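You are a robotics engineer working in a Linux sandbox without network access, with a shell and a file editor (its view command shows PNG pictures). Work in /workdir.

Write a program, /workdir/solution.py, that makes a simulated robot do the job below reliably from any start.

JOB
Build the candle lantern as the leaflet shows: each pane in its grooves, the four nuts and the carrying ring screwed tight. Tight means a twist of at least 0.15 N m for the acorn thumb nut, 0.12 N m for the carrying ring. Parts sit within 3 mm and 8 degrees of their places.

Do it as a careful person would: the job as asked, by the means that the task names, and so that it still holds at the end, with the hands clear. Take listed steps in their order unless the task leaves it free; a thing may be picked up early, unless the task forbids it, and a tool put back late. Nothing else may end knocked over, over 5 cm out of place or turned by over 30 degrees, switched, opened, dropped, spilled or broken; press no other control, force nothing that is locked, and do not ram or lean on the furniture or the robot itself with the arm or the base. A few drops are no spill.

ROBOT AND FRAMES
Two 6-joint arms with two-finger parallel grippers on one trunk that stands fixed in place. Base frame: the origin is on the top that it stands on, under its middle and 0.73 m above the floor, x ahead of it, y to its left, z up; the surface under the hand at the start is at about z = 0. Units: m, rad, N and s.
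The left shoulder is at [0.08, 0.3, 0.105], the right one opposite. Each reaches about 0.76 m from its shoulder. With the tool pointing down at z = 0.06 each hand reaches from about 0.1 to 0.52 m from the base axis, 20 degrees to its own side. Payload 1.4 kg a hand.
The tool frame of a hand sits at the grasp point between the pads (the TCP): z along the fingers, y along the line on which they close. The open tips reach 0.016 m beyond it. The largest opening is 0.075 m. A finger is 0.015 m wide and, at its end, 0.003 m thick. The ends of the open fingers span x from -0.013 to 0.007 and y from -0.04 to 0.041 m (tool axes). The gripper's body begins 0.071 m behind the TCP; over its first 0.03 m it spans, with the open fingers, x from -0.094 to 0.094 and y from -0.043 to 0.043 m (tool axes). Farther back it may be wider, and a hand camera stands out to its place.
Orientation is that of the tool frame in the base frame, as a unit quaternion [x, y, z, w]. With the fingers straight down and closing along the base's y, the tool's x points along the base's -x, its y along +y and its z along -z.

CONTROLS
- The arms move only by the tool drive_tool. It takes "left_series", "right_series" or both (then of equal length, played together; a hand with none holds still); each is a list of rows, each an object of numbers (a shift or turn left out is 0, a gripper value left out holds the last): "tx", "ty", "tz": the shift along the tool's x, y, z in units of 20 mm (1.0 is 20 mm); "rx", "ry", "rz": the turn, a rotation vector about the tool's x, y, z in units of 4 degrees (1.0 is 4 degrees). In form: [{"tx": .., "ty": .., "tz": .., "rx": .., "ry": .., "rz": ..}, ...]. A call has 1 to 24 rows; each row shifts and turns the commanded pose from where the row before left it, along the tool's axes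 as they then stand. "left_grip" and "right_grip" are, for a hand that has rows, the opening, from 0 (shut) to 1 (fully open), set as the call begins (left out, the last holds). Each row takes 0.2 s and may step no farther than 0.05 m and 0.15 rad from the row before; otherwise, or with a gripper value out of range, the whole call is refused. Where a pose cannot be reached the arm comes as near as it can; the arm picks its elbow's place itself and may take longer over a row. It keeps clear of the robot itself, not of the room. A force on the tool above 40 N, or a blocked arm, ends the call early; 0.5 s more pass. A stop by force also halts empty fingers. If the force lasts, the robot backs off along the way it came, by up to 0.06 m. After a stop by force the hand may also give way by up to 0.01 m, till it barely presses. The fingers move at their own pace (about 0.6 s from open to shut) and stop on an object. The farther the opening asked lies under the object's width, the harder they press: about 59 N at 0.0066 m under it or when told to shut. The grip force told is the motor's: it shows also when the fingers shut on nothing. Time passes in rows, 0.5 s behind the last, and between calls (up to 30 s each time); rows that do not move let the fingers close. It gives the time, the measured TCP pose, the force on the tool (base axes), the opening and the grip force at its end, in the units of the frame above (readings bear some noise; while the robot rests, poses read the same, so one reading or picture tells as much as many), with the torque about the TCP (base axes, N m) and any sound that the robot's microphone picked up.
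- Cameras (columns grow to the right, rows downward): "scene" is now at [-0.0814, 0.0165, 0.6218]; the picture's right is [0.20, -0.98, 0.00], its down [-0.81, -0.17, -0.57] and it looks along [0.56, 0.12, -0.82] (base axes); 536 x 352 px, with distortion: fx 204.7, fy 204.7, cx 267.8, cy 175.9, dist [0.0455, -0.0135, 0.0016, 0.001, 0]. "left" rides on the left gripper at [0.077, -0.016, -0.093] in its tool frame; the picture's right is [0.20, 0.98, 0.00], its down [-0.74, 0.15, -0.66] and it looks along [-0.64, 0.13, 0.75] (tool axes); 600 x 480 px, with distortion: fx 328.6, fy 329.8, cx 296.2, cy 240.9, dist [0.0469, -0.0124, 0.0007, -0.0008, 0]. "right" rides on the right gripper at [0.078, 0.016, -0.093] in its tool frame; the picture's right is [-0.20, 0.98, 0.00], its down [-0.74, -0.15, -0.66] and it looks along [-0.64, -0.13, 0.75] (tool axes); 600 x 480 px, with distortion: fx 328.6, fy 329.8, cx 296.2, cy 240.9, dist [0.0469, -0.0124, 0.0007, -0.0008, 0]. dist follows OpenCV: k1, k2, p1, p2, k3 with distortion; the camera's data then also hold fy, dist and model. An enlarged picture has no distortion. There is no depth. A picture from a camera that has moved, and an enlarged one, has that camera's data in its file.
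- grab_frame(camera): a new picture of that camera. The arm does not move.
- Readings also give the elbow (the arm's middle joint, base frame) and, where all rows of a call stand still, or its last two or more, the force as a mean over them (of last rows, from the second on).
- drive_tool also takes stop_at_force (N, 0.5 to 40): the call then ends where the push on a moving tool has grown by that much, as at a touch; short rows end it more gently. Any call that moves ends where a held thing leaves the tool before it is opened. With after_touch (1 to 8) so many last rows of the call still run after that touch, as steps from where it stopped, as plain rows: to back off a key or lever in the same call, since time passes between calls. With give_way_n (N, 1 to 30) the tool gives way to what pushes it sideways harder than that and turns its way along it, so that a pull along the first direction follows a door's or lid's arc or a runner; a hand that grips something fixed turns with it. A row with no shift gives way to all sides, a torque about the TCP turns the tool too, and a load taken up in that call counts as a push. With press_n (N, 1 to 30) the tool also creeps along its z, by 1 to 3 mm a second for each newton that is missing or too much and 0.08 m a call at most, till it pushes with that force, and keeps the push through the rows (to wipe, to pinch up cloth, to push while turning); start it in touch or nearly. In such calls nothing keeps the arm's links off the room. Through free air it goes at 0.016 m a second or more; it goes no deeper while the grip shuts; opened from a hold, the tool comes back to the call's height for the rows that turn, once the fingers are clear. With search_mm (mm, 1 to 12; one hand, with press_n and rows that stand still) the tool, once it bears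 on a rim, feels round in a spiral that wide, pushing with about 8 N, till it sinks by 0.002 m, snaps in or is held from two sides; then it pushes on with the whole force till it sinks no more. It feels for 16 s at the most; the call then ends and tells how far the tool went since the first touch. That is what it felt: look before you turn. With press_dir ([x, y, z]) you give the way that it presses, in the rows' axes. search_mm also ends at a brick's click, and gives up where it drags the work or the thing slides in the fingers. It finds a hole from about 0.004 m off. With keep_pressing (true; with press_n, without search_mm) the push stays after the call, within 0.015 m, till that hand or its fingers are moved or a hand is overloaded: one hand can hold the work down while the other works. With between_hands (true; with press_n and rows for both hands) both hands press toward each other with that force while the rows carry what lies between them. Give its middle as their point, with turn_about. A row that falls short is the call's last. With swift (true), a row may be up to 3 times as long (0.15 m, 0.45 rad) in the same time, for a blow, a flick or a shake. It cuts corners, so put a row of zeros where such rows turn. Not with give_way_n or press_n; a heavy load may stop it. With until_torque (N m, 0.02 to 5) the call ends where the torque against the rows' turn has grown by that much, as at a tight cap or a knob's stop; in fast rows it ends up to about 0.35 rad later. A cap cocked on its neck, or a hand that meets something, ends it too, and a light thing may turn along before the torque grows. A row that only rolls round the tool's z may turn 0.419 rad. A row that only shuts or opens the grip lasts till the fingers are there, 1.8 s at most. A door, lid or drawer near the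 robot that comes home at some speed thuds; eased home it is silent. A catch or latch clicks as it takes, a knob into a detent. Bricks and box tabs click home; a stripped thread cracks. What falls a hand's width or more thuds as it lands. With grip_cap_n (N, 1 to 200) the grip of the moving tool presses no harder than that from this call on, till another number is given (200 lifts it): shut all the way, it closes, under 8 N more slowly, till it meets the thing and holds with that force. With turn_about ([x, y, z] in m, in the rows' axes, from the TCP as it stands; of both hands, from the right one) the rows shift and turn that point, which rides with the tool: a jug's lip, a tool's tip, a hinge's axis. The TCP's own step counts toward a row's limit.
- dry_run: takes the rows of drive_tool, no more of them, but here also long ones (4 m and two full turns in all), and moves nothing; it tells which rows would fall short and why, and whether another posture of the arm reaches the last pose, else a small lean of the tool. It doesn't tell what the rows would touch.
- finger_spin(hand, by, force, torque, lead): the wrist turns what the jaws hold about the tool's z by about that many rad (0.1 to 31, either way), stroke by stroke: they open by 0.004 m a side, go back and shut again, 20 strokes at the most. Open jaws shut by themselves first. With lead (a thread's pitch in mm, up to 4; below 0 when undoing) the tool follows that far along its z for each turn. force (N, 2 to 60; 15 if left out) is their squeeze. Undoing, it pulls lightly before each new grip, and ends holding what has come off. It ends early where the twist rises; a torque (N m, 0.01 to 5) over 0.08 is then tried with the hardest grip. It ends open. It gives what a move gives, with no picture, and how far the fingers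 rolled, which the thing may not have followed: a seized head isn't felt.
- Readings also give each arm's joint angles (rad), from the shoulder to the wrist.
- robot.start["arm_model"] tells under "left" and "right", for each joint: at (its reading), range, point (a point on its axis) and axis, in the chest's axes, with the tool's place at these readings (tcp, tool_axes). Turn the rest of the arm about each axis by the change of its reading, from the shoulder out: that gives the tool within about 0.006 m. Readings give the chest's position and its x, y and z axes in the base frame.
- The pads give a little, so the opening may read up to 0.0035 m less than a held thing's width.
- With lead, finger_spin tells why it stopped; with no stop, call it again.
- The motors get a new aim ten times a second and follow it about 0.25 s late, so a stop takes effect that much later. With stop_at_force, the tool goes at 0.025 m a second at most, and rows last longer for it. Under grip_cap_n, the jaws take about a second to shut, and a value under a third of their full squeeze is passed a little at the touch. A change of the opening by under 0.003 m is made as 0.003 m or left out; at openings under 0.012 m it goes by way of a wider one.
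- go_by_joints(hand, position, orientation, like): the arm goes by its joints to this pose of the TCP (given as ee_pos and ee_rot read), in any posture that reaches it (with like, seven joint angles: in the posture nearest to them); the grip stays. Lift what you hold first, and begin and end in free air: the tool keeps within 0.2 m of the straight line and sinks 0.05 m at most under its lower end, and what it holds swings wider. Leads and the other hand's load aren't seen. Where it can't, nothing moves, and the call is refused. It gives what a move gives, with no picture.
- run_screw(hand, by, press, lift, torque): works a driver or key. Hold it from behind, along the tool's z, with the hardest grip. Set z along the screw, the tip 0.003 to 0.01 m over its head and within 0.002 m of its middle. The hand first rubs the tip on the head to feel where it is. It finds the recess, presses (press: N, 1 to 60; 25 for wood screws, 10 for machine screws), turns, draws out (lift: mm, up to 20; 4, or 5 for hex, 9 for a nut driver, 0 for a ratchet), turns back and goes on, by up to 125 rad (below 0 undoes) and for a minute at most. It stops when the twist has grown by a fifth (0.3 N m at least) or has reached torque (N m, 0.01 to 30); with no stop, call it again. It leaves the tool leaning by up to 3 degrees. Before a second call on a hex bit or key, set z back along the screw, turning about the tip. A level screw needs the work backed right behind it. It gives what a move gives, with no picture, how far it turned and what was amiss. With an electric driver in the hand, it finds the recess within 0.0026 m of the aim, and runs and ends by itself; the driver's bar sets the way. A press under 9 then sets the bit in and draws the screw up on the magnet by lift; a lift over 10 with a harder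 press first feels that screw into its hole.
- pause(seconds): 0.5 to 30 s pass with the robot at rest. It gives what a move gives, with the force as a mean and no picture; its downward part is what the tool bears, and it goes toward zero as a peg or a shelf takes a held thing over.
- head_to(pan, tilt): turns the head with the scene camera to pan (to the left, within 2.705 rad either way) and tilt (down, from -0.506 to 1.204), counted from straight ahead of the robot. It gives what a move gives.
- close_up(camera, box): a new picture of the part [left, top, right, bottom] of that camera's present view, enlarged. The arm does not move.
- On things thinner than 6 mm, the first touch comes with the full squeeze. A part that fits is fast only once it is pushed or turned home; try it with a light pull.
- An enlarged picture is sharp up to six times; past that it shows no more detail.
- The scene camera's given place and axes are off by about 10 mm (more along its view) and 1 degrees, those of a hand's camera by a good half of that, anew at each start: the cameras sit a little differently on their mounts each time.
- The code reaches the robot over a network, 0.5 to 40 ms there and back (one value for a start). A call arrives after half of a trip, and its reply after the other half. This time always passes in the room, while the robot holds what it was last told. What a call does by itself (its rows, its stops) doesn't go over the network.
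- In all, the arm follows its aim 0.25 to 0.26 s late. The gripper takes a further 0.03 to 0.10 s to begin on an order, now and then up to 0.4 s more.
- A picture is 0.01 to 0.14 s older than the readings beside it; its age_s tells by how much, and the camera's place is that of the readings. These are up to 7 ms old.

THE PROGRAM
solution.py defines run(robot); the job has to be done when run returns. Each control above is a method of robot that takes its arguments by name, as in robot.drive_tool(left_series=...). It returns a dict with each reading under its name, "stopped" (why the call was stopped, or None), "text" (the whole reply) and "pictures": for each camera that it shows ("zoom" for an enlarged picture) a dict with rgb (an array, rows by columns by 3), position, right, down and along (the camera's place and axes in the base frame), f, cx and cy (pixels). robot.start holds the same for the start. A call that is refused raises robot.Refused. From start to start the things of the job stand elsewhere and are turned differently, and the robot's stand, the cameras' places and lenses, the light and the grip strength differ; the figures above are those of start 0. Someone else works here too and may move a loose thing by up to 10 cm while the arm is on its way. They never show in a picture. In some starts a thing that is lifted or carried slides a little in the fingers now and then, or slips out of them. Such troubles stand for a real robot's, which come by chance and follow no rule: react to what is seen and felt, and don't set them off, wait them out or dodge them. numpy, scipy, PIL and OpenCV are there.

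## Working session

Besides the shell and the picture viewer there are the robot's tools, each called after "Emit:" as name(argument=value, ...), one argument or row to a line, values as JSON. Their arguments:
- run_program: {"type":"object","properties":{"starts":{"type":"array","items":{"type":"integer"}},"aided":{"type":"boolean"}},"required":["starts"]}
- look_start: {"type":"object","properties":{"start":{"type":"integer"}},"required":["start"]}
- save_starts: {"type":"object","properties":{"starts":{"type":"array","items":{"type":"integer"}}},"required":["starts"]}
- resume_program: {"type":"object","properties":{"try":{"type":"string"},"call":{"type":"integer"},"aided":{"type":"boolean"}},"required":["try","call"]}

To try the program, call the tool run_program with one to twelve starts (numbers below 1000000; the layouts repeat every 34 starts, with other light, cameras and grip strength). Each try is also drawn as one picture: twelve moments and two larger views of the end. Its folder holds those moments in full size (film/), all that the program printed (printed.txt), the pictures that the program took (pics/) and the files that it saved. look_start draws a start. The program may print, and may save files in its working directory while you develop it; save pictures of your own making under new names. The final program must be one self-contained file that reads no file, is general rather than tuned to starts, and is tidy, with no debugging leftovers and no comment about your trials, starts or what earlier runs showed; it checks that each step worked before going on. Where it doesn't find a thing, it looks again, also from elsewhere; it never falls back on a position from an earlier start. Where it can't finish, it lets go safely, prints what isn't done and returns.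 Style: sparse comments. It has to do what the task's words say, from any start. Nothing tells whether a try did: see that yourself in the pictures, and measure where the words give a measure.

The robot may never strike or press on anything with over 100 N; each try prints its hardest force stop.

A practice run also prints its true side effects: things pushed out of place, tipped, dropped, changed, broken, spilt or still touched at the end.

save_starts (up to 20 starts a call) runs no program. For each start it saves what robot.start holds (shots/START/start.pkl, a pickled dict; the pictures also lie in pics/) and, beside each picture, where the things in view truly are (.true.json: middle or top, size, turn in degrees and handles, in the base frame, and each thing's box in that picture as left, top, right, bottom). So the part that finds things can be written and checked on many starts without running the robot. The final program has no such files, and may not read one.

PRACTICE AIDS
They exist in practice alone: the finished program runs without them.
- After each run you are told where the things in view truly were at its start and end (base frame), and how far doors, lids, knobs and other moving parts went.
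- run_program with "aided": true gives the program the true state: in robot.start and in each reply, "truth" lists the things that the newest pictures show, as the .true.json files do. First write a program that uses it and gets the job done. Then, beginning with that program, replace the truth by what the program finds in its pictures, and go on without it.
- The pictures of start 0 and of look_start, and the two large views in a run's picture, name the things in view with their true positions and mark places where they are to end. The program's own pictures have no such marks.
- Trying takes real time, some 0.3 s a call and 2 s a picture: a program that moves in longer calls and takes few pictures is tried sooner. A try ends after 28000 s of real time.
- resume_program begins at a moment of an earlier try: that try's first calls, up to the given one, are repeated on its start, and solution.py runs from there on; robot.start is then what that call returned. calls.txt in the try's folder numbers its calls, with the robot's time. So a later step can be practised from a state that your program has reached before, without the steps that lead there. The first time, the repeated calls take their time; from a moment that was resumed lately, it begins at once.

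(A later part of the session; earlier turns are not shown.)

```bash
cd /workdir && cat src/70_handle.py
```

```text
# ---------------------------------------------------------- handling parts

HOVER = 0.045
HAND_DOUBT = spread(0.8, 0.8, 0.8, 0.17, 0.17, 0.17)


class Hold:
    """The ways to hold one kind of part: poses of the tool in the part's frame. Spare grips serve after a fall."""

    def __init__(self, grips, symmetry, width, gap, force, play, spare=()):
        grips, spare = np.reshape(grips, (-1, 4, 4)), np.reshape(spare, (-1, 4, 4))
        self.grips, self.usual = np.r_[grips, spare], np.arange(len(grips) + len(spare)) < len(grips)
        self.symmetry = symmetry.reshape(-1, 4, 4)
        self.width, self.gap, self.force, self.play = np.multiply(width, MM), gap * MM, force, play

    def allows(self, ways, fallen=False):
        """Which of these ways of the tool, one for each grip, point downward enough and close level."""
        _, slant, rise = np.moveaxis(ways[..., 0, Z, :3], -1, 0)
        level = (abs(slant) < np.where(self.usual, 0.15, 0.4)) | (self.width.min() < 0.005)
        return level & (-rise > np.cos(np.where(self.usual, 57 * DEG, 80 * DEG))) & (self.usual | fallen)


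def pinch(heights, tilts, depth, offsets=(0,)):
    """Tool poses that put the point at each height of the part this far beyond the TCP (mm)."""
    height, tilt, offset = grid(heights, tilts, offsets)
    return shift(offset * MM, 0, height * MM) @ tool(0, tilt) @ shift(z=-depth * MM)


def hoop_pinch(tilts):
    return shift(z=HOOP_AT) @ pinch([0], tilts, 3) @ shift(0.004)


def skew_pinch(height, depth, skews, tilts=np.outer((1, -1), (58, 74, 90, 115)) * DEG):
    """Grips that are also askew to the part's axis; unless tilts are given, on a toppled part."""
    return (shift(z=height * MM) @ turn(X, np.array(skews) * DEG)[:, None] @ pinch([0], tilts, depth)).reshape(-1, 4, 4)


def either_end(length):
    return np.array([np.eye(4), shift(z=length) @ turn(X, PI)])


USUAL_PLAY = spread(1.5, 0.4, 1.5, 0.7, 2, 0.7)
HOLDS = {
    "socket": Hold(pinch([30.5], degrees(0, 50, 5), 8), ROUND, 42, 52, 25, USUAL_PLAY, pinch([30.5], degrees(-50, -35, 15), 8)),
    "candle": Hold(pinch([54], degrees(0, 55, 5), 5), ROUND, 35, 46, 25, USUAL_PLAY, skew_pinch(46, 6, (0, 30, -30))),
    "post": Hold(FOUR_WAYS[:, None] @ pinch([98, 113], degrees(-112, 112, 8), 10),
                 turn(Z, PI / 4) @ either_end(POST_LENGTH) @ turn(Z, -PI / 4), 20, 32, 50, spread(1, 0.3, 1, 0.5, 1.5, 0.5)),
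    "pane": Hold(pinch([100, 110], degrees(-50, 55, 5), 2, [0, 15]), TWO_WAYS[:, None] @ either_end(PANE_HEIGHT),
                 3, 18, 59, spread(1.5, 0.3, 1.5, 0.5, 1.5, 0.7), pinch([65, 80], degrees(-60, -40, 10), 2, [38])),
    "roof": Hold(ROUND[:6, None] @ pinch([59.5], degrees(0, 50, 5), 0), FOUR_WAYS, 40, 54, 59, spread(1.5, 0.4, 1.5, 0.7, 3, 0.7)),
    "nut": Hold(pinch([15], degrees(0, 50, 5), 7), ROUND, (22, 28), 32, 35, USUAL_PLAY,
                np.r_[skew_pinch(14, 9.5, (0, 35, -35, 90)), skew_pinch(15, 7, (20, -20), degrees(0, 45, 15))]),
    "ring": Hold(FOUR_WAYS[:2, None] @ hoop_pinch(degrees(0, 55, 5)), TWO_WAYS, (9, 42), 56, 40, USUAL_PLAY,
                 turn(Z, PI / 2) @ skew_pinch(36, 11.5, (0,))),
}
PASSED_BY_HAND = "post", "pane"
# A nut in a flat grip is set down on the rim of its foot, from where it rights itself.
TIPPED_NUT = toppled("nut", 16)[0]


def stacked(poses, top, step=0.015):
    """The poses on the way up from each pose."""
    return above(poses[..., None, :, :], np.linspace(0, top, int(top / step) + 2))


def backed(poses, distance):
    return poses @ shift(z=-distance)


def tool_ways(name, poses, top, turns):
    """For each pose of a part and each grip, the tool's poses on the way up and through the turns."""
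    tools = poses[:, None, None] @ turns @ HOLDS[name].grips[:, None]
    return stacked(tools, top, 0.025).reshape(tools.shape[:2] + (-1, 4, 4))


def righted(pose):
    return flat(*pose[:2, 3], yaw_of(pose)) if np.isclose(pose[Z, Z], TIPPED_NUT[Z, Z]) else pose


def opening(part):
    return min(HOLDS[part.name].gap + 0.01 * is_toppled(part), OPEN)


def way_in(part):
    """Fingers come down on a part, but along their own line to a pane that leans."""
    return backed if part.name == "pane" and abs(part.pose[Z, Y]) > 0.15 else above


def eased(arm, poses, below=0, share=1):
    """The tool poses, pitched outward about a point this far below them where the wrist is near its limit."""
    q = arm.joints(poses)
    pivot = flat(poses[..., 0, 3], poses[..., 1, 3], q[..., 0], poses[..., 2, 3] - below)
    return pivot @ turn(Y, -share * np.clip(1.1 * (q[..., 3] - 1.35), 0, 0.5)) @ inv(pivot) @ poses


def comfort(side, q):
    """How comfortably the joints follow each way: below 0.2 not at all, 1 well."""
    score = np.minimum(slack(side, q).min(-1) / 0.3, 1.5)
    return np.where(abs(np.diff(q, axis=-2)).max((-1, -2), initial=0) > 1, -1, score)


class Choice:
    """For each grip of a part: how easy it is for an arm at the best of some poses, and that pose."""

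    def __init__(self, arm, ease, poses):
        self.arm, self.ease, self.poses = arm, ease.max(0), poses[ease.argmax(0)]


def common_grip(firsts, lasts):
    """The ease, the choices and the grip with which one arm best does both."""
    plans = []
    for first, last in zip(firsts, lasts):
        ease = np.minimum(np.minimum(first.ease, last.ease), 1) + 0.05 * last.ease * (first.ease > 0.2)
        plans.append((ease.max(), first, last, ease.argmax()))
    return max(plans, key=lambda plan: plan[0])


class Handler(Scout):
    """Picks parts up, passes them on and sets them down."""

    def ease(self, arm, ways, gap, ignore):
        """The comfort of each way, lowered where room is short or where a try has failed."""
        q = arm.joints(ways)
        score = comfort(arm.side, q)
        good = score > 0.2
        score[~good] = 0
        if good.any():
            room = arm.clearance(q[good].reshape(-1, 6), self.obstacles(arm, ignore, False), gap, headroom=0.008)
            room = room.reshape(good.sum(), -1).min(1) / 0.012
            score[good] = 0.9 * np.minimum(score[good], room) + 0.05 * (score[good] + room)
        for goal in self.shunned:
            near = norm(norm((ways - goal) * (0.03, 0.03, 0.06, 1))).min(-1) < 0.03
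            score[near] = np.minimum(score[near], np.clip(0.6 * score[near], 0.25, 0.6))
        return score

    def choices(self, part, poses, top=None, turns=STILL):
        """The choice of each arm for lifting the part from these poses, or for keeping it upright up to the top."""
        hold, choices = HOLDS[part.name], []
        skew = abs(hold.grips[:, Z, Y])
        for arm in self.arms:
            ways = tool_ways(part.name, poses, top or HOVER, turns)
            if not top:
                ways[:, :, -1] = eased(arm, ways[:, :, -1])
            if not top and way_in(part) is backed:
                ways = np.concatenate([backed(ways[:, :, :1], np.array([0, HOVER / 2, HOVER, 0])), ways], 2)
            ease, allowed = np.zeros(ways.shape[:2]), hold.allows(ways, part.name in self.lost)
            ease[allowed] = self.ease(arm, ways[allowed], opening(part), [part])
            ease = np.where(hold.usual, ease, np.minimum(ease, 0.4 + 0.1 * ease - 0.15 * skew))
            choices.append(Choice(arm, ease * ((skew < 0.1) | (not top)), poses))
        return choices

    def locate(self, arm, part, doubt):
        """Finds a part anew with the hand's camera; the doubt about its place is in mm."""
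        points, holder = cloud_of([part]), self.other(arm)
        views = [arm.camera.look(around(points, 3 * doubt * MM))]
        free = {holder.grasp: HOLDS[part.name].play} if holder.load is part else {part: freedom(part, doubt, 3)}
        if holder.load is part and doubt > 3:
            views.append(holder.camera.look(points))
        fit = Fit(views, [[part]], {**free, arm.hand: doubt * HAND_DOUBT}, self.bodies())
        log("locate", part.name, fit.quality(part), *map(mmdeg, (fit.scales @ fit.x).reshape(-1, 6)), fit=fit)
        if fit.quality(part, view=views[0]) < 0.55:
            fit.undo()
            raise Lost(part)
        arm.trust()
        return views[0]

    def reach(self, arm, goal, gap=None):
        """Travels to a tool pose, sending the other arm away if it is near."""
        other, self.goal = self.other(arm), goal
        if not other.load and norm(cloud_of(other.bodies) - goal[:3, 3]).min() < 0.3:
            self.park(other)
        self.travel(arm, arm.joints(goal), gap)

    def approach(self, arm, part, grip, gap, away=above):
        """Brings the open fingers around the part by sight; tells whether they got there."""
        hover = away(part.pose @ grip, HOVER)
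        self.reach(arm, eased(arm, hover) if away is above else hover, gap)
        for doubt in (4, 2):
            self.locate(arm, part, doubt)
            arm.settle(away(part.pose @ grip, 0.028), 0.0015)
        arm.glide(part.pose @ grip)
        log("near grip", mmdeg(to_twist(inv(part.pose @ grip) @ arm.hand.pose)))
        if norm((part.pose @ grip - arm.hand.pose)[:3, 3]) < 0.008:
            arm.settle(part.pose @ grip, 0.0012, 2)
        log("at grip", mmdeg(to_twist(inv(part.pose @ grip) @ arm.hand.pose)))
        return norm((part.pose @ grip - arm.hand.pose)[:3, 3]) < 0.005

    def pick(self, arm, part, grip, away=above):
        if not (self.approach(arm, part, grip, opening(part), away) and self.close_on(arm, part)):
            arm.grip(opening(part))
            arm.glide(away(arm.commanded, HOVER))
            raise Lost(part, "was missed by the fingers")

    def close_on(self, arm, part):
        hold = HOLDS[part.name]
        arm.grip(0, hold.force)
        log("gripped", part.name, arm.gap * 1000, arm.squeeze)
        if arm.gap < 0.0008 or np.all(abs(arm.gap + 0.0015 - hold.width) > 0.0035):
            return False
        part.attach(arm.grasp)
        part.T = shift(y=-apply(part.T, part.shape.core)[Y]) @ part.T
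        arm.load, arm.held_gap = part, arm.gap
        return True

    def let_go(self, arm):
        arm.grip(HOLDS[arm.unload().name].gap)

    def rise(self, arm, height, pace=0.4):
        """Goes straight up as far as the arm can, by this height at most."""
        way = stacked(arm.commanded, height, 0.005)
        way = way[np.cumprod(slack(arm.side, arm.joints(way)) > 0.03, dtype=bool)]
        if len(way) > 1:
            arm.follow(way, pace)

    def take(self, choice, k, part):
        """Picks up a resting part with the k-th grip, tilting it on the way up if the wrist needs that."""
        arm = choice.arm
        if arm.load is not part:
            part.put(choice.poses[k])
            self.pick(arm, part, HOLDS[part.name].grips[k], way_in(part))
            heights = np.linspace(0, 0.14, 29)
            way = eased(arm, above(arm.commanded, heights), arm.commanded[2, 3], ramp(heights, 0.026, HOVER))
            good = (self.ease(arm, way[:, None], arm.gap, ()) > 0.2) | (heights < 0.031)
            arm.follow(way[np.cumprod(good, dtype=bool)], 0.4)
        return arm

    def free_spots(self, part, taken=np.zeros((0, 3))):
        """Places on the table where the part keeps well away from everything, and from these points."""
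        spots = table_grid(0.025)
        spots = spots[(abs(spots[:, X] - 0.31) < 0.2) & (abs(spots[:, Y]) < 0.46)]
        others = [f for f in self.things if f is not part] + [self.mast] + [arm.pedestal for arm in self.arms]
        points = np.r_[cloud_of(others)[::3], taken]
        room = (cdist(spots[:, :2], points[:, :2]) - 0.3 * np.minimum(points[:, Z], 0.15)).min(1)
        size = norm((apply(part.pose, part.shape.corners) - centre(part))[:, :2]).max()
        return spots[room > min(size + 0.03, np.sort(room)[-10])]

    def resting_poses(self, part, grip, spots):
        """Some poses in which a part can be set down with this grip."""
        if part.name == "pane":
            slots = empty_slots(self.loose("rack")[0], [f for f in self.loose("pane") if f is not part])
            return (slots[:, None] @ HOLDS["pane"].symmetry).reshape(-1, 4, 4)
        rests = [TIPPED_NUT if part.name == "nut" and -grip[Z, Z] < np.cos(47 * DEG) else RESTS[part.name][0]]
        rests += [T for T in TOPPLED.get(part.name, ()) if part.name in self.lost][:1]
        rests = [max(T @ ROUND, key=lambda rest: -(rest @ grip)[2, 2]) for T in rests]
        rests = [shift(*-apply(T, part.shape.core)[:2]) @ T for T in rests]
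        x, y, _ = self.rng.choice(spots, 200).T
        return flat(x, y, self.rng.uniform(-PI, PI, len(x))) @ self.rng.choice(rests, len(x))

    def relocate(self, part, least=0.2, lasts=None, taken=np.zeros((0, 3))):
        """Moves a part to a free spot from where it can go on to one of the last choices, if that is easy enough."""
        hold, spots, options = HOLDS[part.name], self.free_spots(part, taken), []
        grips, places, enough = (8, 60, 0.4) if is_toppled(part) else (3, 8, 0.8)
        for first in self.beginnings(part):
            for k in np.argsort(-first.ease)[:min(grips, np.sum(first.ease > least))]:
                poses = self.resting_poses(part, hold.grips[k], spots)
                ease = self.ease(first.arm, stacked(poses @ hold.grips[k], HOVER, 0.025), hold.gap, [part])
                rating = np.minimum(ease, min(first.ease[k], 1)) - 0.6 * norm((poses[:, :2, 3] - (0.3, 0)) * (1, 0.5))
                rating += 0.4 * poses[:, Z, Z] - 0.3 * poses[:, X, Z] * is_toppled(part)
                options += [(rating[i], first, k, poses[i]) for i in np.argsort(-rating)[:places] if ease[i] > least]
        best, plan = least, None
        for _, first, k, pose in sorted(options, key=lambda option: -option[0])[:150]:
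            onward = common_grip(self.choices(part, righted(pose) @ hold.symmetry), lasts)[0] if lasts else 1
            if onward > best:
                best, plan = onward, (first, k, pose)
            if plan and best > (enough * min(1, max(last.ease.max() for last in lasts)) if lasts else 0):
                break
        log("relocate", part.name, best, plan and plan[2][:2, 3])
        if plan:
            first, k, pose = plan
            self.set_down(self.take(first, k, part), pose)
        return plan is not None

    def set_down(self, arm, pose):
        part = arm.load
        self.reach(arm, self.hand_for(arm, above(pose, HOVER)))
        arm.settle(self.hand_for(arm, above(pose, 0.008)), 0.001)
        arm.glide(self.hand_for(arm, above(pose, -0.002)), 0.1)
        self.let_go(arm)
        part.put(righted(pose))
        self.rise(arm, HOVER)

    def meeting(self, giver, part, grip, wishes):
        """The best way to pass on a part held with this grip: rating, giver's pose, symmetry and taker's grip."""
        taker, hold = self.other(giver), HOLDS[part.name]
        way, k = grid(np.arange(len(hold.symmetry)), np.flatnonzero(wishes > 0.2))
        grips = inv(grip) @ hold.symmetry[way] @ hold.grips[k]
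        points = np.vstack([apply(T, shape.cloud) for T, shape, _ in gripper(giver.side, np.eye(4), hold.gap)])
        room = np.min([shape.nearest(T, points) for T, shape, _ in gripper(taker.side, grips, hold.gap)], 0)
        worth = np.minimum(np.minimum(wishes[k], 1), (room - 0.006) / 0.012)
        best = np.argsort(-worth - 0.2 * self.rng.random(len(k)))[:min(30, np.sum(worth > 0.2))]
        x, y, z, pitch, yaw, roll = self.rng.uniform((0.22, -0.15, 0.2, 0.6, -1.2, -1.7), (0.48, 0.15, 0.42, 2.9, 1.2, 1.7), (1200, 6)).T
        hands = flat(x, y, np.arctan2(y - 0.3 * giver.side, x - 0.06), z) @ turn(Y, pitch) @ turn(X, yaw) @ turn(Z, roll)
        ease = np.minimum(*(slack(giver.side, giver.joints(backed(hands, d))) for d in (0, HOVER))) / 0.3
        hands, ease = hands[ease > 0.5], ease[ease > 0.5, None]
        for d in (0, HOVER):
            ease = np.minimum(ease, slack(taker.side, joints_for(taker.side, backed(hands[:, None] @ grips[best], d))) / 0.4)
        rating = np.minimum(ease, worth[best]) + 0.1 * (np.minimum(ease, 1.5) + worth[best] - 2)
        things = cloud_of([f for f in self.things if f is not part] + [self.mast])
        for i, j in zip(*np.unravel_index(np.argsort(-rating, None)[:min(40, np.sum(rating > 0.15))], rating.shape)):
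            q = giver.joints(backed(hands[i], np.array([0, HOVER])))
            links = np.vstack([apply(giver.frames(q[0])[n], shape.cloud) for n, shape in ARM_LINKS.items()])
            others = taker.joints(backed(hands[i] @ grips[best[j]], np.array([0, HOVER])))
            if (giver.clearance(q, things, hold.gap, (part.shape, inv(grip))).min() > 0.02
                    and taker.clearance(others, np.r_[things, links], hold.gap).min() > 0.02):
                return rating[i, j], hands[i], hold.symmetry[way[best[j]]], k[best[j]]
        return 0, None, None, None

    def passes(self, part, firsts, lasts):
        """The best plan with one or two hand-overs: rating, first choice and grip, meetings and last choice."""
        hold, best = HOLDS[part.name], (0,)
        outward = np.clip(-hold.grips[:, 2, 2] / 0.7, 0, 1) * hold.usual
        tries = [(min(a.ease[k], b.ease.max(), 1) * (0.5 if a.arm is b.arm else 1), a, k, b)
                 for a in firsts for b in lasts for k in np.flatnonzero(a.ease > 0.2)]
        tries.sort(key=lambda t: -t[0] - 0.3 * outward[t[2]] - 3 * hold.grips[t[2], 2, 3])
        for limit, first, k, last in tries[:30]:
            if 0.75 * limit < best[0]:
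                continue
            arm, grip, meetings = first.arm, k, []
            for wishes in [outward, last.ease][first.arm is not last.arm:]:
                rating, *meeting, grip = self.meeting(arm, part, hold.grips[grip], wishes)
                limit, arm = min(limit, rating), self.other(arm)
                if limit <= best[0]:
                    break
                meetings.append((*meeting, grip))
            else:
                best = limit, first, k, meetings, last
        return best

    def hand_over(self, giver, hand, way, k):
        taker, part = self.other(giver), giver.load
        self.reach(giver, hand)
        part.T = part.T @ way
        self.pick(taker, part, HOLDS[part.name].grips[k], backed)
        self.let_go(giver)
        giver.glide(backed(giver.commanded, HOVER), 0.5)
        return taker

    def beginnings(self, part):
        """The choice of each arm for picking the part up; a part that is in hand stays as it is."""
        hold = HOLDS[part.name]
        if part.parent not in [arm.grasp for arm in self.arms]:
            return self.choices(part, part.pose @ hold.symmetry)
        off = norm(to_twist(part.parent.T @ part.T @ hold.symmetry[:, None] @ hold.grips) * REACH)
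        way = off.min(1).argmin()
        part.T, part.parent.T = part.parent.T @ part.T @ hold.symmetry[way], np.eye(4)
        return [Choice(arm, 1.0 * (off[[way]] == off.min()) * (arm.load is part), STILL) for arm in self.arms]

    def fetch(self, part, seats, top, turns=STILL):
        """Brings the part to this height over one of its seats, which are given in the base's frame."""
        self.examine(part)
        firsts = self.beginnings(part)
        lasts = self.choices(part, self.base.pose @ seats, top, turns)
        ease, first, last, k = common_grip(firsts, lasts)
        possible = min(max(c.ease.max() for c in choices) for choices in (firsts, lasts))
        log("plan", part.name, ease, first.arm.name, [c.ease.max().round(2) for c in firsts + lasts])
        meetings = []
        awkward = ease < np.clip(0.5 * possible, 0.2, 0.5)
        if awkward and part.name in PASSED_BY_HAND:
            plan = self.passes(part, firsts, lasts)
            log("passes", plan[0])
            if plan[0] > max(ease, 0):
                ease, first, k, meetings, last = plan
        elif awkward and self.relocate(part, max(1.3 * ease, 0.2), lasts):
            return self.fetch(part, seats, top, turns)
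        if ease < 0.2:
            self.relocate(part)
            raise Lost(part, "cannot be brought to its place")
        arm = self.take(first, k, part)
        for hand, way, k in meetings:
            arm = self.hand_over(arm, hand, way, k)
        seat = inv(self.base.pose) @ last.poses[k]
        self.reach(arm, self.hand_for(arm, self.base.pose @ above(seat, top)))
        return arm, seat

    def hand_for(self, arm, pose):
        """The tool pose that puts the held part at this pose."""
        return pose @ inv(arm.grasp.T @ arm.load.T)
```

```bash
cd /workdir && cat src/40_arm.py src/35_kin.py
```

```text
# -------------------------------------------------------------------- arms

OPEN = 0.075
ROW_KEYS, ROW_UNITS = ("tx", "ty", "tz", "rx", "ry", "rz"), spread(20, 20, 20, 4, 4, 4)
# Standard deviations of joint offsets, joint give under weight, the shoulder's place and the camera's mount.
ARM_ERRORS = np.r_[DEG * np.array([0.7, 0.7, 0.7, 2.5, 2.5, 2.5]),
                   0, 0.002, 0.003, 0.012, 0.02, 0, spread(5, 5, 3, 0.6, 0.6, 0.6), spread(3.5, 3.5, 7, 0.5, 0.5, 0.5)]
REACH = np.array([1, 1, 0.6, 0.08, 0.08, 0.04])
HEAD_ERRORS = spread(6, 6, 12, 0.8, 0.8, 0.8)
MASSES = (1, 0.9, (0, 0, 0.13)), (2, 0.9, (-0.05, 0, 0.13)), (3, 0.75, (0, 0, 0.07)), (5, 0.7, (0, 0, 0.07))


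class Lost(Trouble):
    """A part is not where it was thought to be."""

    def __init__(self, part, how="is not where it was"):
        super().__init__(f"the {part.name} {how}")
        self.part = part


def gripper(side, hand, gap, headroom=0):
    """Pose, shape and safety margin of a gripper's parts; headroom is granted under the fingers."""
    fingers = [(shift(z=headroom) @ hand @ shift(y=s * gap / 2), FINGERS[s], 0) for s in (1, -1)]
    return [(hand, HANDS[side], 0.002)] + fingers


class Camera:
    def __init__(self, robot, name, frame):
        self.robot, self.name, self.frame = robot, name, frame
        self.whole = View(robot.start["pictures"][name], frame)
        self.told = self.whole.told

    def sees(self, points, border=3):
        local = apply(inv(self.frame.pose), points)
        return (local[..., 2] > 0.03) & self.whole.inside(self.whole.pixel(local), border)

    def take(self, box=None):
        if box is None:
            picture = self.robot.grab_frame(camera=self.name)["pictures"][self.name]
        else:
            picture = self.robot.close_up(camera=self.name, box=[int(b) for b in box])["pictures"]["zoom"]
        view = View(picture, self.frame)
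        self.told = view.told
        return view

    def look(self, points=None):
        """A picture, enlarged as far as these points allow."""
        seen = () if points is None else points[self.sees(points, -20)]
        if len(seen) < 2:
            return self.take()
        uv, size = self.whole.project(seen), self.whole.size
        share = max(((np.ptp(uv, axis=0) * 1.1 + 16) / size).max(), 1 / 6)
        if share > 0.8:
            return self.take()
        corner = np.clip((uv.min(0) + uv.max(0) - share * size) / 2, 0, size * (1 - share))
        return self.take(np.r_[corner, corner + share * size])


class Arm:
    """One arm. Poses are true ones as far as known; joint angles are those of the motors."""

    def __init__(self, robot, name, side):
        self.robot, self.name, self.side = robot, name, side
        self.errors = np.zeros(len(ARM_ERRORS))
        self.hand = Frame(name + " hand", shape=HANDS[side])
        self.fingers = [Frame("finger", parent=self.hand, shape=FINGERS[s]) for s in (1, -1)]
        self.links = [Frame("link", shape=shape) for shape in ARM_LINKS.values()]
        self.pedestal = Frame("pedestal", SHOULDER[side], shape=PEDESTAL)
        self.bodies = [self.hand, *self.fingers, *self.links]
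        self.grasp = Frame("grasp", parent=self.hand)
        self.camera = Camera(robot, name, Frame(name + " camera", parent=self.hand))
        self.load, self.held_gap = None, 0
        self.fix = np.eye(4)
        self.read(robot.start)
        self.mount = inv(chain(side, self.q)[-1]) @ self.camera.told
        self.camera.frame.T = self.mount
        self.aim, self.lag = self.q, np.zeros(6)

    def bend(self, q, errors):
        frames, torque = chain(self.side, q), np.zeros(np.shape(q))
        for link, mass, centre in MASSES:
            point = frames[link][..., :3, :3] @ centre + frames[link][..., :3, 3]
            for k in range(1, link + 1):
                lever, axis = point - frames[k][..., :3, 3], frames[k][..., :3, JOINT_AXES[k]]
                torque[..., k] += 9.8 * mass * (lever[..., 0] * axis[..., 1] - lever[..., 1] * axis[..., 0])
        return errors[..., :6] + errors[..., 6:12] * torque

    def seat(self, errors):
        return SHOULDER[self.side] @ from_twist(errors[..., 12:18]) @ inv(SHOULDER[self.side])

    def frames(self, q, errors=None):
        errors = self.errors if errors is None else errors
        seat = self.seat(errors)
        return [seat @ T for T in chain(self.side, q + self.bend(q, errors))]

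    def joints(self, poses):
        true = joints_for(self.side, inv(self.seat(self.errors)) @ poses)
        return true - self.bend(true - self.errors[:6], self.errors)

    def update(self, q):
        self.q = q
        frames = self.frames(q)
        self.hand.T = self.fix @ frames[-1]
        for link, k in zip(self.links, ARM_LINKS):
            link.T = frames[k]

    def correct(self, errors):
        self.errors, self.fix = errors, np.eye(4)
        self.camera.frame.T = self.mount @ from_twist(errors[18:])
        self.update(self.q)

    def read(self, reply):
        pose = shift(*reply[self.name + "_ee_pos"])
        pose[:3, :3] = Rotation.from_quat(reply[self.name + "_ee_rot"]).as_matrix()
        self.update(joints_for(self.side, pose))
        self.gap = reply[self.name + "_finger_gap"]
        self.squeeze = reply[self.name + "_finger_force"]
        self.force = np.array(reply[self.name + "_ft_force"])
        self.torque = np.array(reply[self.name + "_ft_torque"])
        for finger, side in zip(self.fingers, (1, -1)):
            finger.T = shift(y=side * self.gap / 2)

    def snapshot(self, points):
        """A view that stays where it was taken when the arm moves on."""
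        view = self.camera.look(points)
        view.frame = Frame("eye", self.camera.frame.pose)
        return view

    def trust(self):
        """Keeps what a fit found for the hand's pose, until the arm travels on."""
        self.fix = self.hand.T @ inv(self.frames(self.q)[-1])

    def unload(self):
        part, self.load = self.load, None
        if part.parent is self.grasp:
            part.attach(None)
        self.grasp.T = np.eye(4)
        return part

    def send(self, path, gap=None, **options):
        """Plays one row for each set of joint angles; tells whether the call was stopped."""
        for first in range(0, len(path), 24):
            part = path[first:first + 24]
            pose, rows = chain(self.side, self.aim)[-1], []
            for goal in chain(self.side, np.array(part))[-1]:
                step = to_twist(inv(pose) @ goal).round(4)  # the controller's resolution
                rows.append(dict(zip(ROW_KEYS, (step / ROW_UNITS).tolist())))
                pose = pose @ from_twist(step)
            options[self.name + "_series"] = rows
            if gap is not None:
                options[self.name + "_grip"] = float(np.clip(gap / OPEN, 0, 1))
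            reply = self.robot.drive_tool(**options)
            self.read(reply)
            stopped = reply["stopped"] or ("out of reach" in reply["text"] and "out of reach")
            self.aim = self.q if stopped else joints_for(self.side, pose)
            if self.load and (self.gap < self.held_gap - 0.0025 or self.squeeze < 0.5):
                raise Lost(self.unload(), "slipped out of the fingers")
            if reply["stopped"] and not options.keys() & {"stop_at_force", "until_torque"}:
                raise Trouble(f"the {self.name} arm was {reply['stopped']}")
            if stopped:
                return stopped
        return None

    def play(self, path, pace=1.0, **options):
        """Follows a dense joint path with a soft start and end."""
        path = np.r_[[self.aim], path]
        poses = chain(self.side, path)[-1]
        steps = to_twist(inv(poses[:-1]) @ poses[1:])
        length = np.max([norm(steps[:, :3]) / 0.045, norm(steps[:, 3:]) / 0.135, abs(np.diff(path, axis=0)).max(1) / 0.2], 0)
        length = np.r_[0, np.cumsum(length / pace + 1e-9)]
        count = int(length[-1] + min(1.5, 2 * length[-1])) + 1
        share = np.minimum(1, (np.minimum(np.arange(count), np.arange(count)[::-1]) + 1) / 2.6)
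        while share.max() / share.sum() * length[-1] > 1:
            share = np.insert(share, len(share) // 2, 1)
        at = np.cumsum(share) / share.sum() * length[-1]
        return self.send(np.column_stack([np.interp(at, length, column) for column in path.T]), **options)

    def follow(self, poses, pace=0.3, **options):
        return self.play(self.joints(inv(self.fix) @ poses) + self.lag, pace, **options)

    @property
    def commanded(self):
        return self.fix @ self.frames(self.aim - self.lag)[-1]

    def glide(self, goal, pace=0.3, **options):
        """Moves the tool straight to the goal."""
        return self.follow(between(self.commanded, goal, np.linspace(0, 1, 21)[1:]), pace, **options)

    def settle(self, goal, within=0.0008, tries=3, tips=None):
        """Goes to the goal through free air and makes up for friction and sag; tips are points in the tool's frame."""
        if norm(to_twist(inv(goal) @ self.commanded) * REACH) > within / 2:
            self.glide(goal)
        for attempt in range(tries):
            miss = norm(to_twist(inv(goal) @ self.hand.pose) * REACH)
            log("settle", self.name, mmdeg(to_twist(inv(goal) @ self.hand.pose)), self.lag * 1000)
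            if tips is not None:
                miss = max(miss / 3, norm((apply(goal, tips) - apply(self.hand.pose, tips))[:, :2]).max())
            if miss < within:
                break
            self.lag += (0.9 if miss > 0.002 else 0.55) * (self.aim - self.q - self.lag)
            self.follow(goal[None], 1.0)

    def grip(self, gap, force=200, rows=2):
        self.send(np.tile(self.aim, (rows, 1)), gap, grip_cap_n=force)

    def clearance(self, q, points, gap=None, load=None, headroom=0):
        """How far the arm keeps from the points, the table and itself; load is a shape and its pose in the hand."""
        frames = self.frames(q)
        ends = gripper(self.side, frames[-1], self.gap if gap is None else gap, headroom)
        if load is not None:
            ends.append((frames[-1] @ load[1], load[0], 0))
        with_pedestal = np.r_[points, apply(self.pedestal.pose, FENCE.cloud)]
        room = [shape.nearest(frames[k], points) - 0.008 for k, shape in ARM_LINKS.items()]
        room = [np.min(room, 0) * FAR / (FAR - 0.008)]
        for T, shape, margin in ends:
            corners = apply(T, shape.corners)
            room += [shape.nearest(T, with_pedestal) - margin, corners[..., 2].min(1) - margin,
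                     ARM_LINKS[1].distance(apply(inv(frames[1]), corners)).min(1) * 1.2 - 0.005]
        room += [apply(frames[k], ARM_LINKS[k].corners)[..., 2].min(1) - 0.02 for k in (2, 3)]
        return np.min(room, 0)


class Calibration:
    """Finds the errors of the arms and of the scene camera from sightings of things that stand on the table."""

    def __init__(self, arms, head, targets):
        self.arms, self.head, self.targets = arms, head, targets
        self.sightings, self.mounts = [], []
        self.head_error = np.zeros(6)

    @staticmethod
    def weight(information, floor):
        return np.linalg.cholesky(np.linalg.inv(np.linalg.inv(information + np.eye(6)) + np.diag(floor ** 2))).T

    def add_mount(self, arm, information):
        self.mounts.append((arm, arm.camera.frame.T, self.weight(information, spread(0.2, 0.2, 0.5, 0.1, 0.1, 0.1))))

    def add(self, arm, target, information):
        """Notes where a camera (the scene's without an arm) was fitted to be, relative to a target."""
        camera = arm.camera if arm else self.head
        self.sightings.append((arm, arm.q if arm else None, self.targets.index(target), inv(target.pose) @ camera.frame.pose,
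                               self.weight(information, spread(0.4, 0.4, 0.5, 0.08, 0.08, 0.08))))

    def split(self, x):
        n = len(ARM_ERRORS)
        return {arm: x[..., k * n:k * n + n] for k, arm in enumerate(self.arms)}, x[..., 2 * n:2 * n + 6], x[..., 2 * n + 6:]

    def misses(self, x):
        errors, head, places = self.split(x)
        targets = flat(places[:, 0::3], places[:, 1::3], places[:, 2::3])
        out = []
        for owner in (*self.arms, None):
            some = [s for s in self.sightings if s[0] is owner]
            if not some:
                continue
            _, q, place, seen, weight = map(np.array, zip(*some))
            if owner:
                e = errors[owner]
                camera = owner.frames(q, e[:, None])[-1] @ (owner.mount @ from_twist(e[:, 18:]))[:, None]
            else:
                camera = (self.head.told @ from_twist(head))[:, None]
            out.append((weight @ to_twist(inv(targets[:, place] @ seen) @ camera)[..., None])[..., 0])
        for arm, seen, weight in self.mounts:
            out.append((to_twist(inv(seen) @ arm.mount @ from_twist(errors[arm][:, 18:])) @ weight.T)[:, None])
        return np.concatenate(out, 1)

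    def solve(self):
        places = np.ravel([(*f.T[:2, 3], yaw_of(f.T)) for f in self.targets])
        sigma = np.r_[ARM_ERRORS, ARM_ERRORS, HEAD_ERRORS, np.tile([0.05, 0.05, 0.3], len(self.targets))]
        x = np.concatenate([arm.errors for arm in self.arms] + [self.head_error, places])
        mean = np.r_[np.zeros(len(x) - len(places)), places]
        for tolerance in (100, 20, 5, 4):
            misses = self.misses(x + np.r_[np.zeros((1, len(x))), np.diag(sigma * 1e-3)])
            trust = 1 / np.sqrt(1 + np.sum(misses[0] ** 2, 1, keepdims=True) / tolerance ** 2)
            J = ((misses[1:] - misses[0]) * trust * 1e3).reshape(len(x), -1)
            gradient = J @ (misses[0] * trust).ravel() + (x - mean) / np.maximum(sigma, 1e-9)
            x = x - sigma * np.linalg.solve(J @ J.T + np.eye(len(x)), gradient)
        errors, self.head_error, places = self.split(x)
        for target, place in zip(self.targets, places.reshape(-1, 3)):
            target.T = flat(*place)
        self.head.frame.T = self.head.told @ from_twist(self.head_error)
        for arm in self.arms:
            arm.correct(errors[arm])
        return norm(misses[0])
# -------------------------------------------------------------- kinematics

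JOINT_AXES = Z, Y, Y, Y, X, Z
LINKS = shift(0.02), shift(z=0.2641), shift(-0.06, 0, 0.245), shift(z=0.0741), np.eye(4), shift(0.044, 0, 0.1662)
SHOULDER = {side: shift(0.06, 0.3 * side, 0.105) for side in (1, -1)}
LIMITS = {side: np.array([sorted((-3.019 * side, 2.583 * side)), (-1.536, 2.059), (0.035, 3.054), (-1.536, 1.536),
                          (-1.536, 1.536), (-2.059, 2.059)]).T for side in (1, -1)}


def chain(side, q):
    """The frames of the six joints and of the tool."""
    T, frames = SHOULDER[side], []
    for k, (axis, link) in enumerate(zip(JOINT_AXES, LINKS)):
        frames.append(T @ turn(axis, q[..., k]))
        T = frames[-1] @ link
    return frames + [T]


def joints_for(side, T):
    """Joint angles for tool poses; a pose beyond reach gets a stretched elbow."""
    wrist = (T @ inv(LINKS[5]))[..., :3, 3] - SHOULDER[side][:3, 3]
    q1 = np.arctan2(wrist[..., 1], wrist[..., 0])
    M = turn(Z, -q1) @ T
    pitch = (np.arctan2(M[..., 0, 2], M[..., 2, 2]) + 1) % (2 * PI) - 1
    out = np.hypot(wrist[..., 0], wrist[..., 1]) - 0.02 - 0.0741 * np.sin(pitch)
    up = wrist[..., 2] - 0.0741 * np.cos(pitch)
    a, b = 0.2641, np.hypot(0.06, 0.245)
    bend = np.arccos(np.clip((out ** 2 + up ** 2 - a * a - b * b) / (2 * a * b), -1, 1))
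    q2 = np.arctan2(out, up) - np.arctan2(b * np.sin(bend), a + b * np.cos(bend))
    q3 = bend + np.arctan2(0.06, 0.245)
    return np.stack([q1, q2, q3, pitch - q2 - q3, -np.arcsin(np.clip(M[..., 1, 2], -1, 1)),
                     np.arctan2(M[..., 1, 0], M[..., 1, 1])], -1)


def slack(side, q):
    """How far the joints are from their limits and the arm from being stretched or leaning far back."""
    low, high = LIMITS[side]
    return np.minimum(np.minimum(q - low, high - q).min(-1), np.minimum(q[..., 2] - 0.6, q[..., 1] + 0.85))
```

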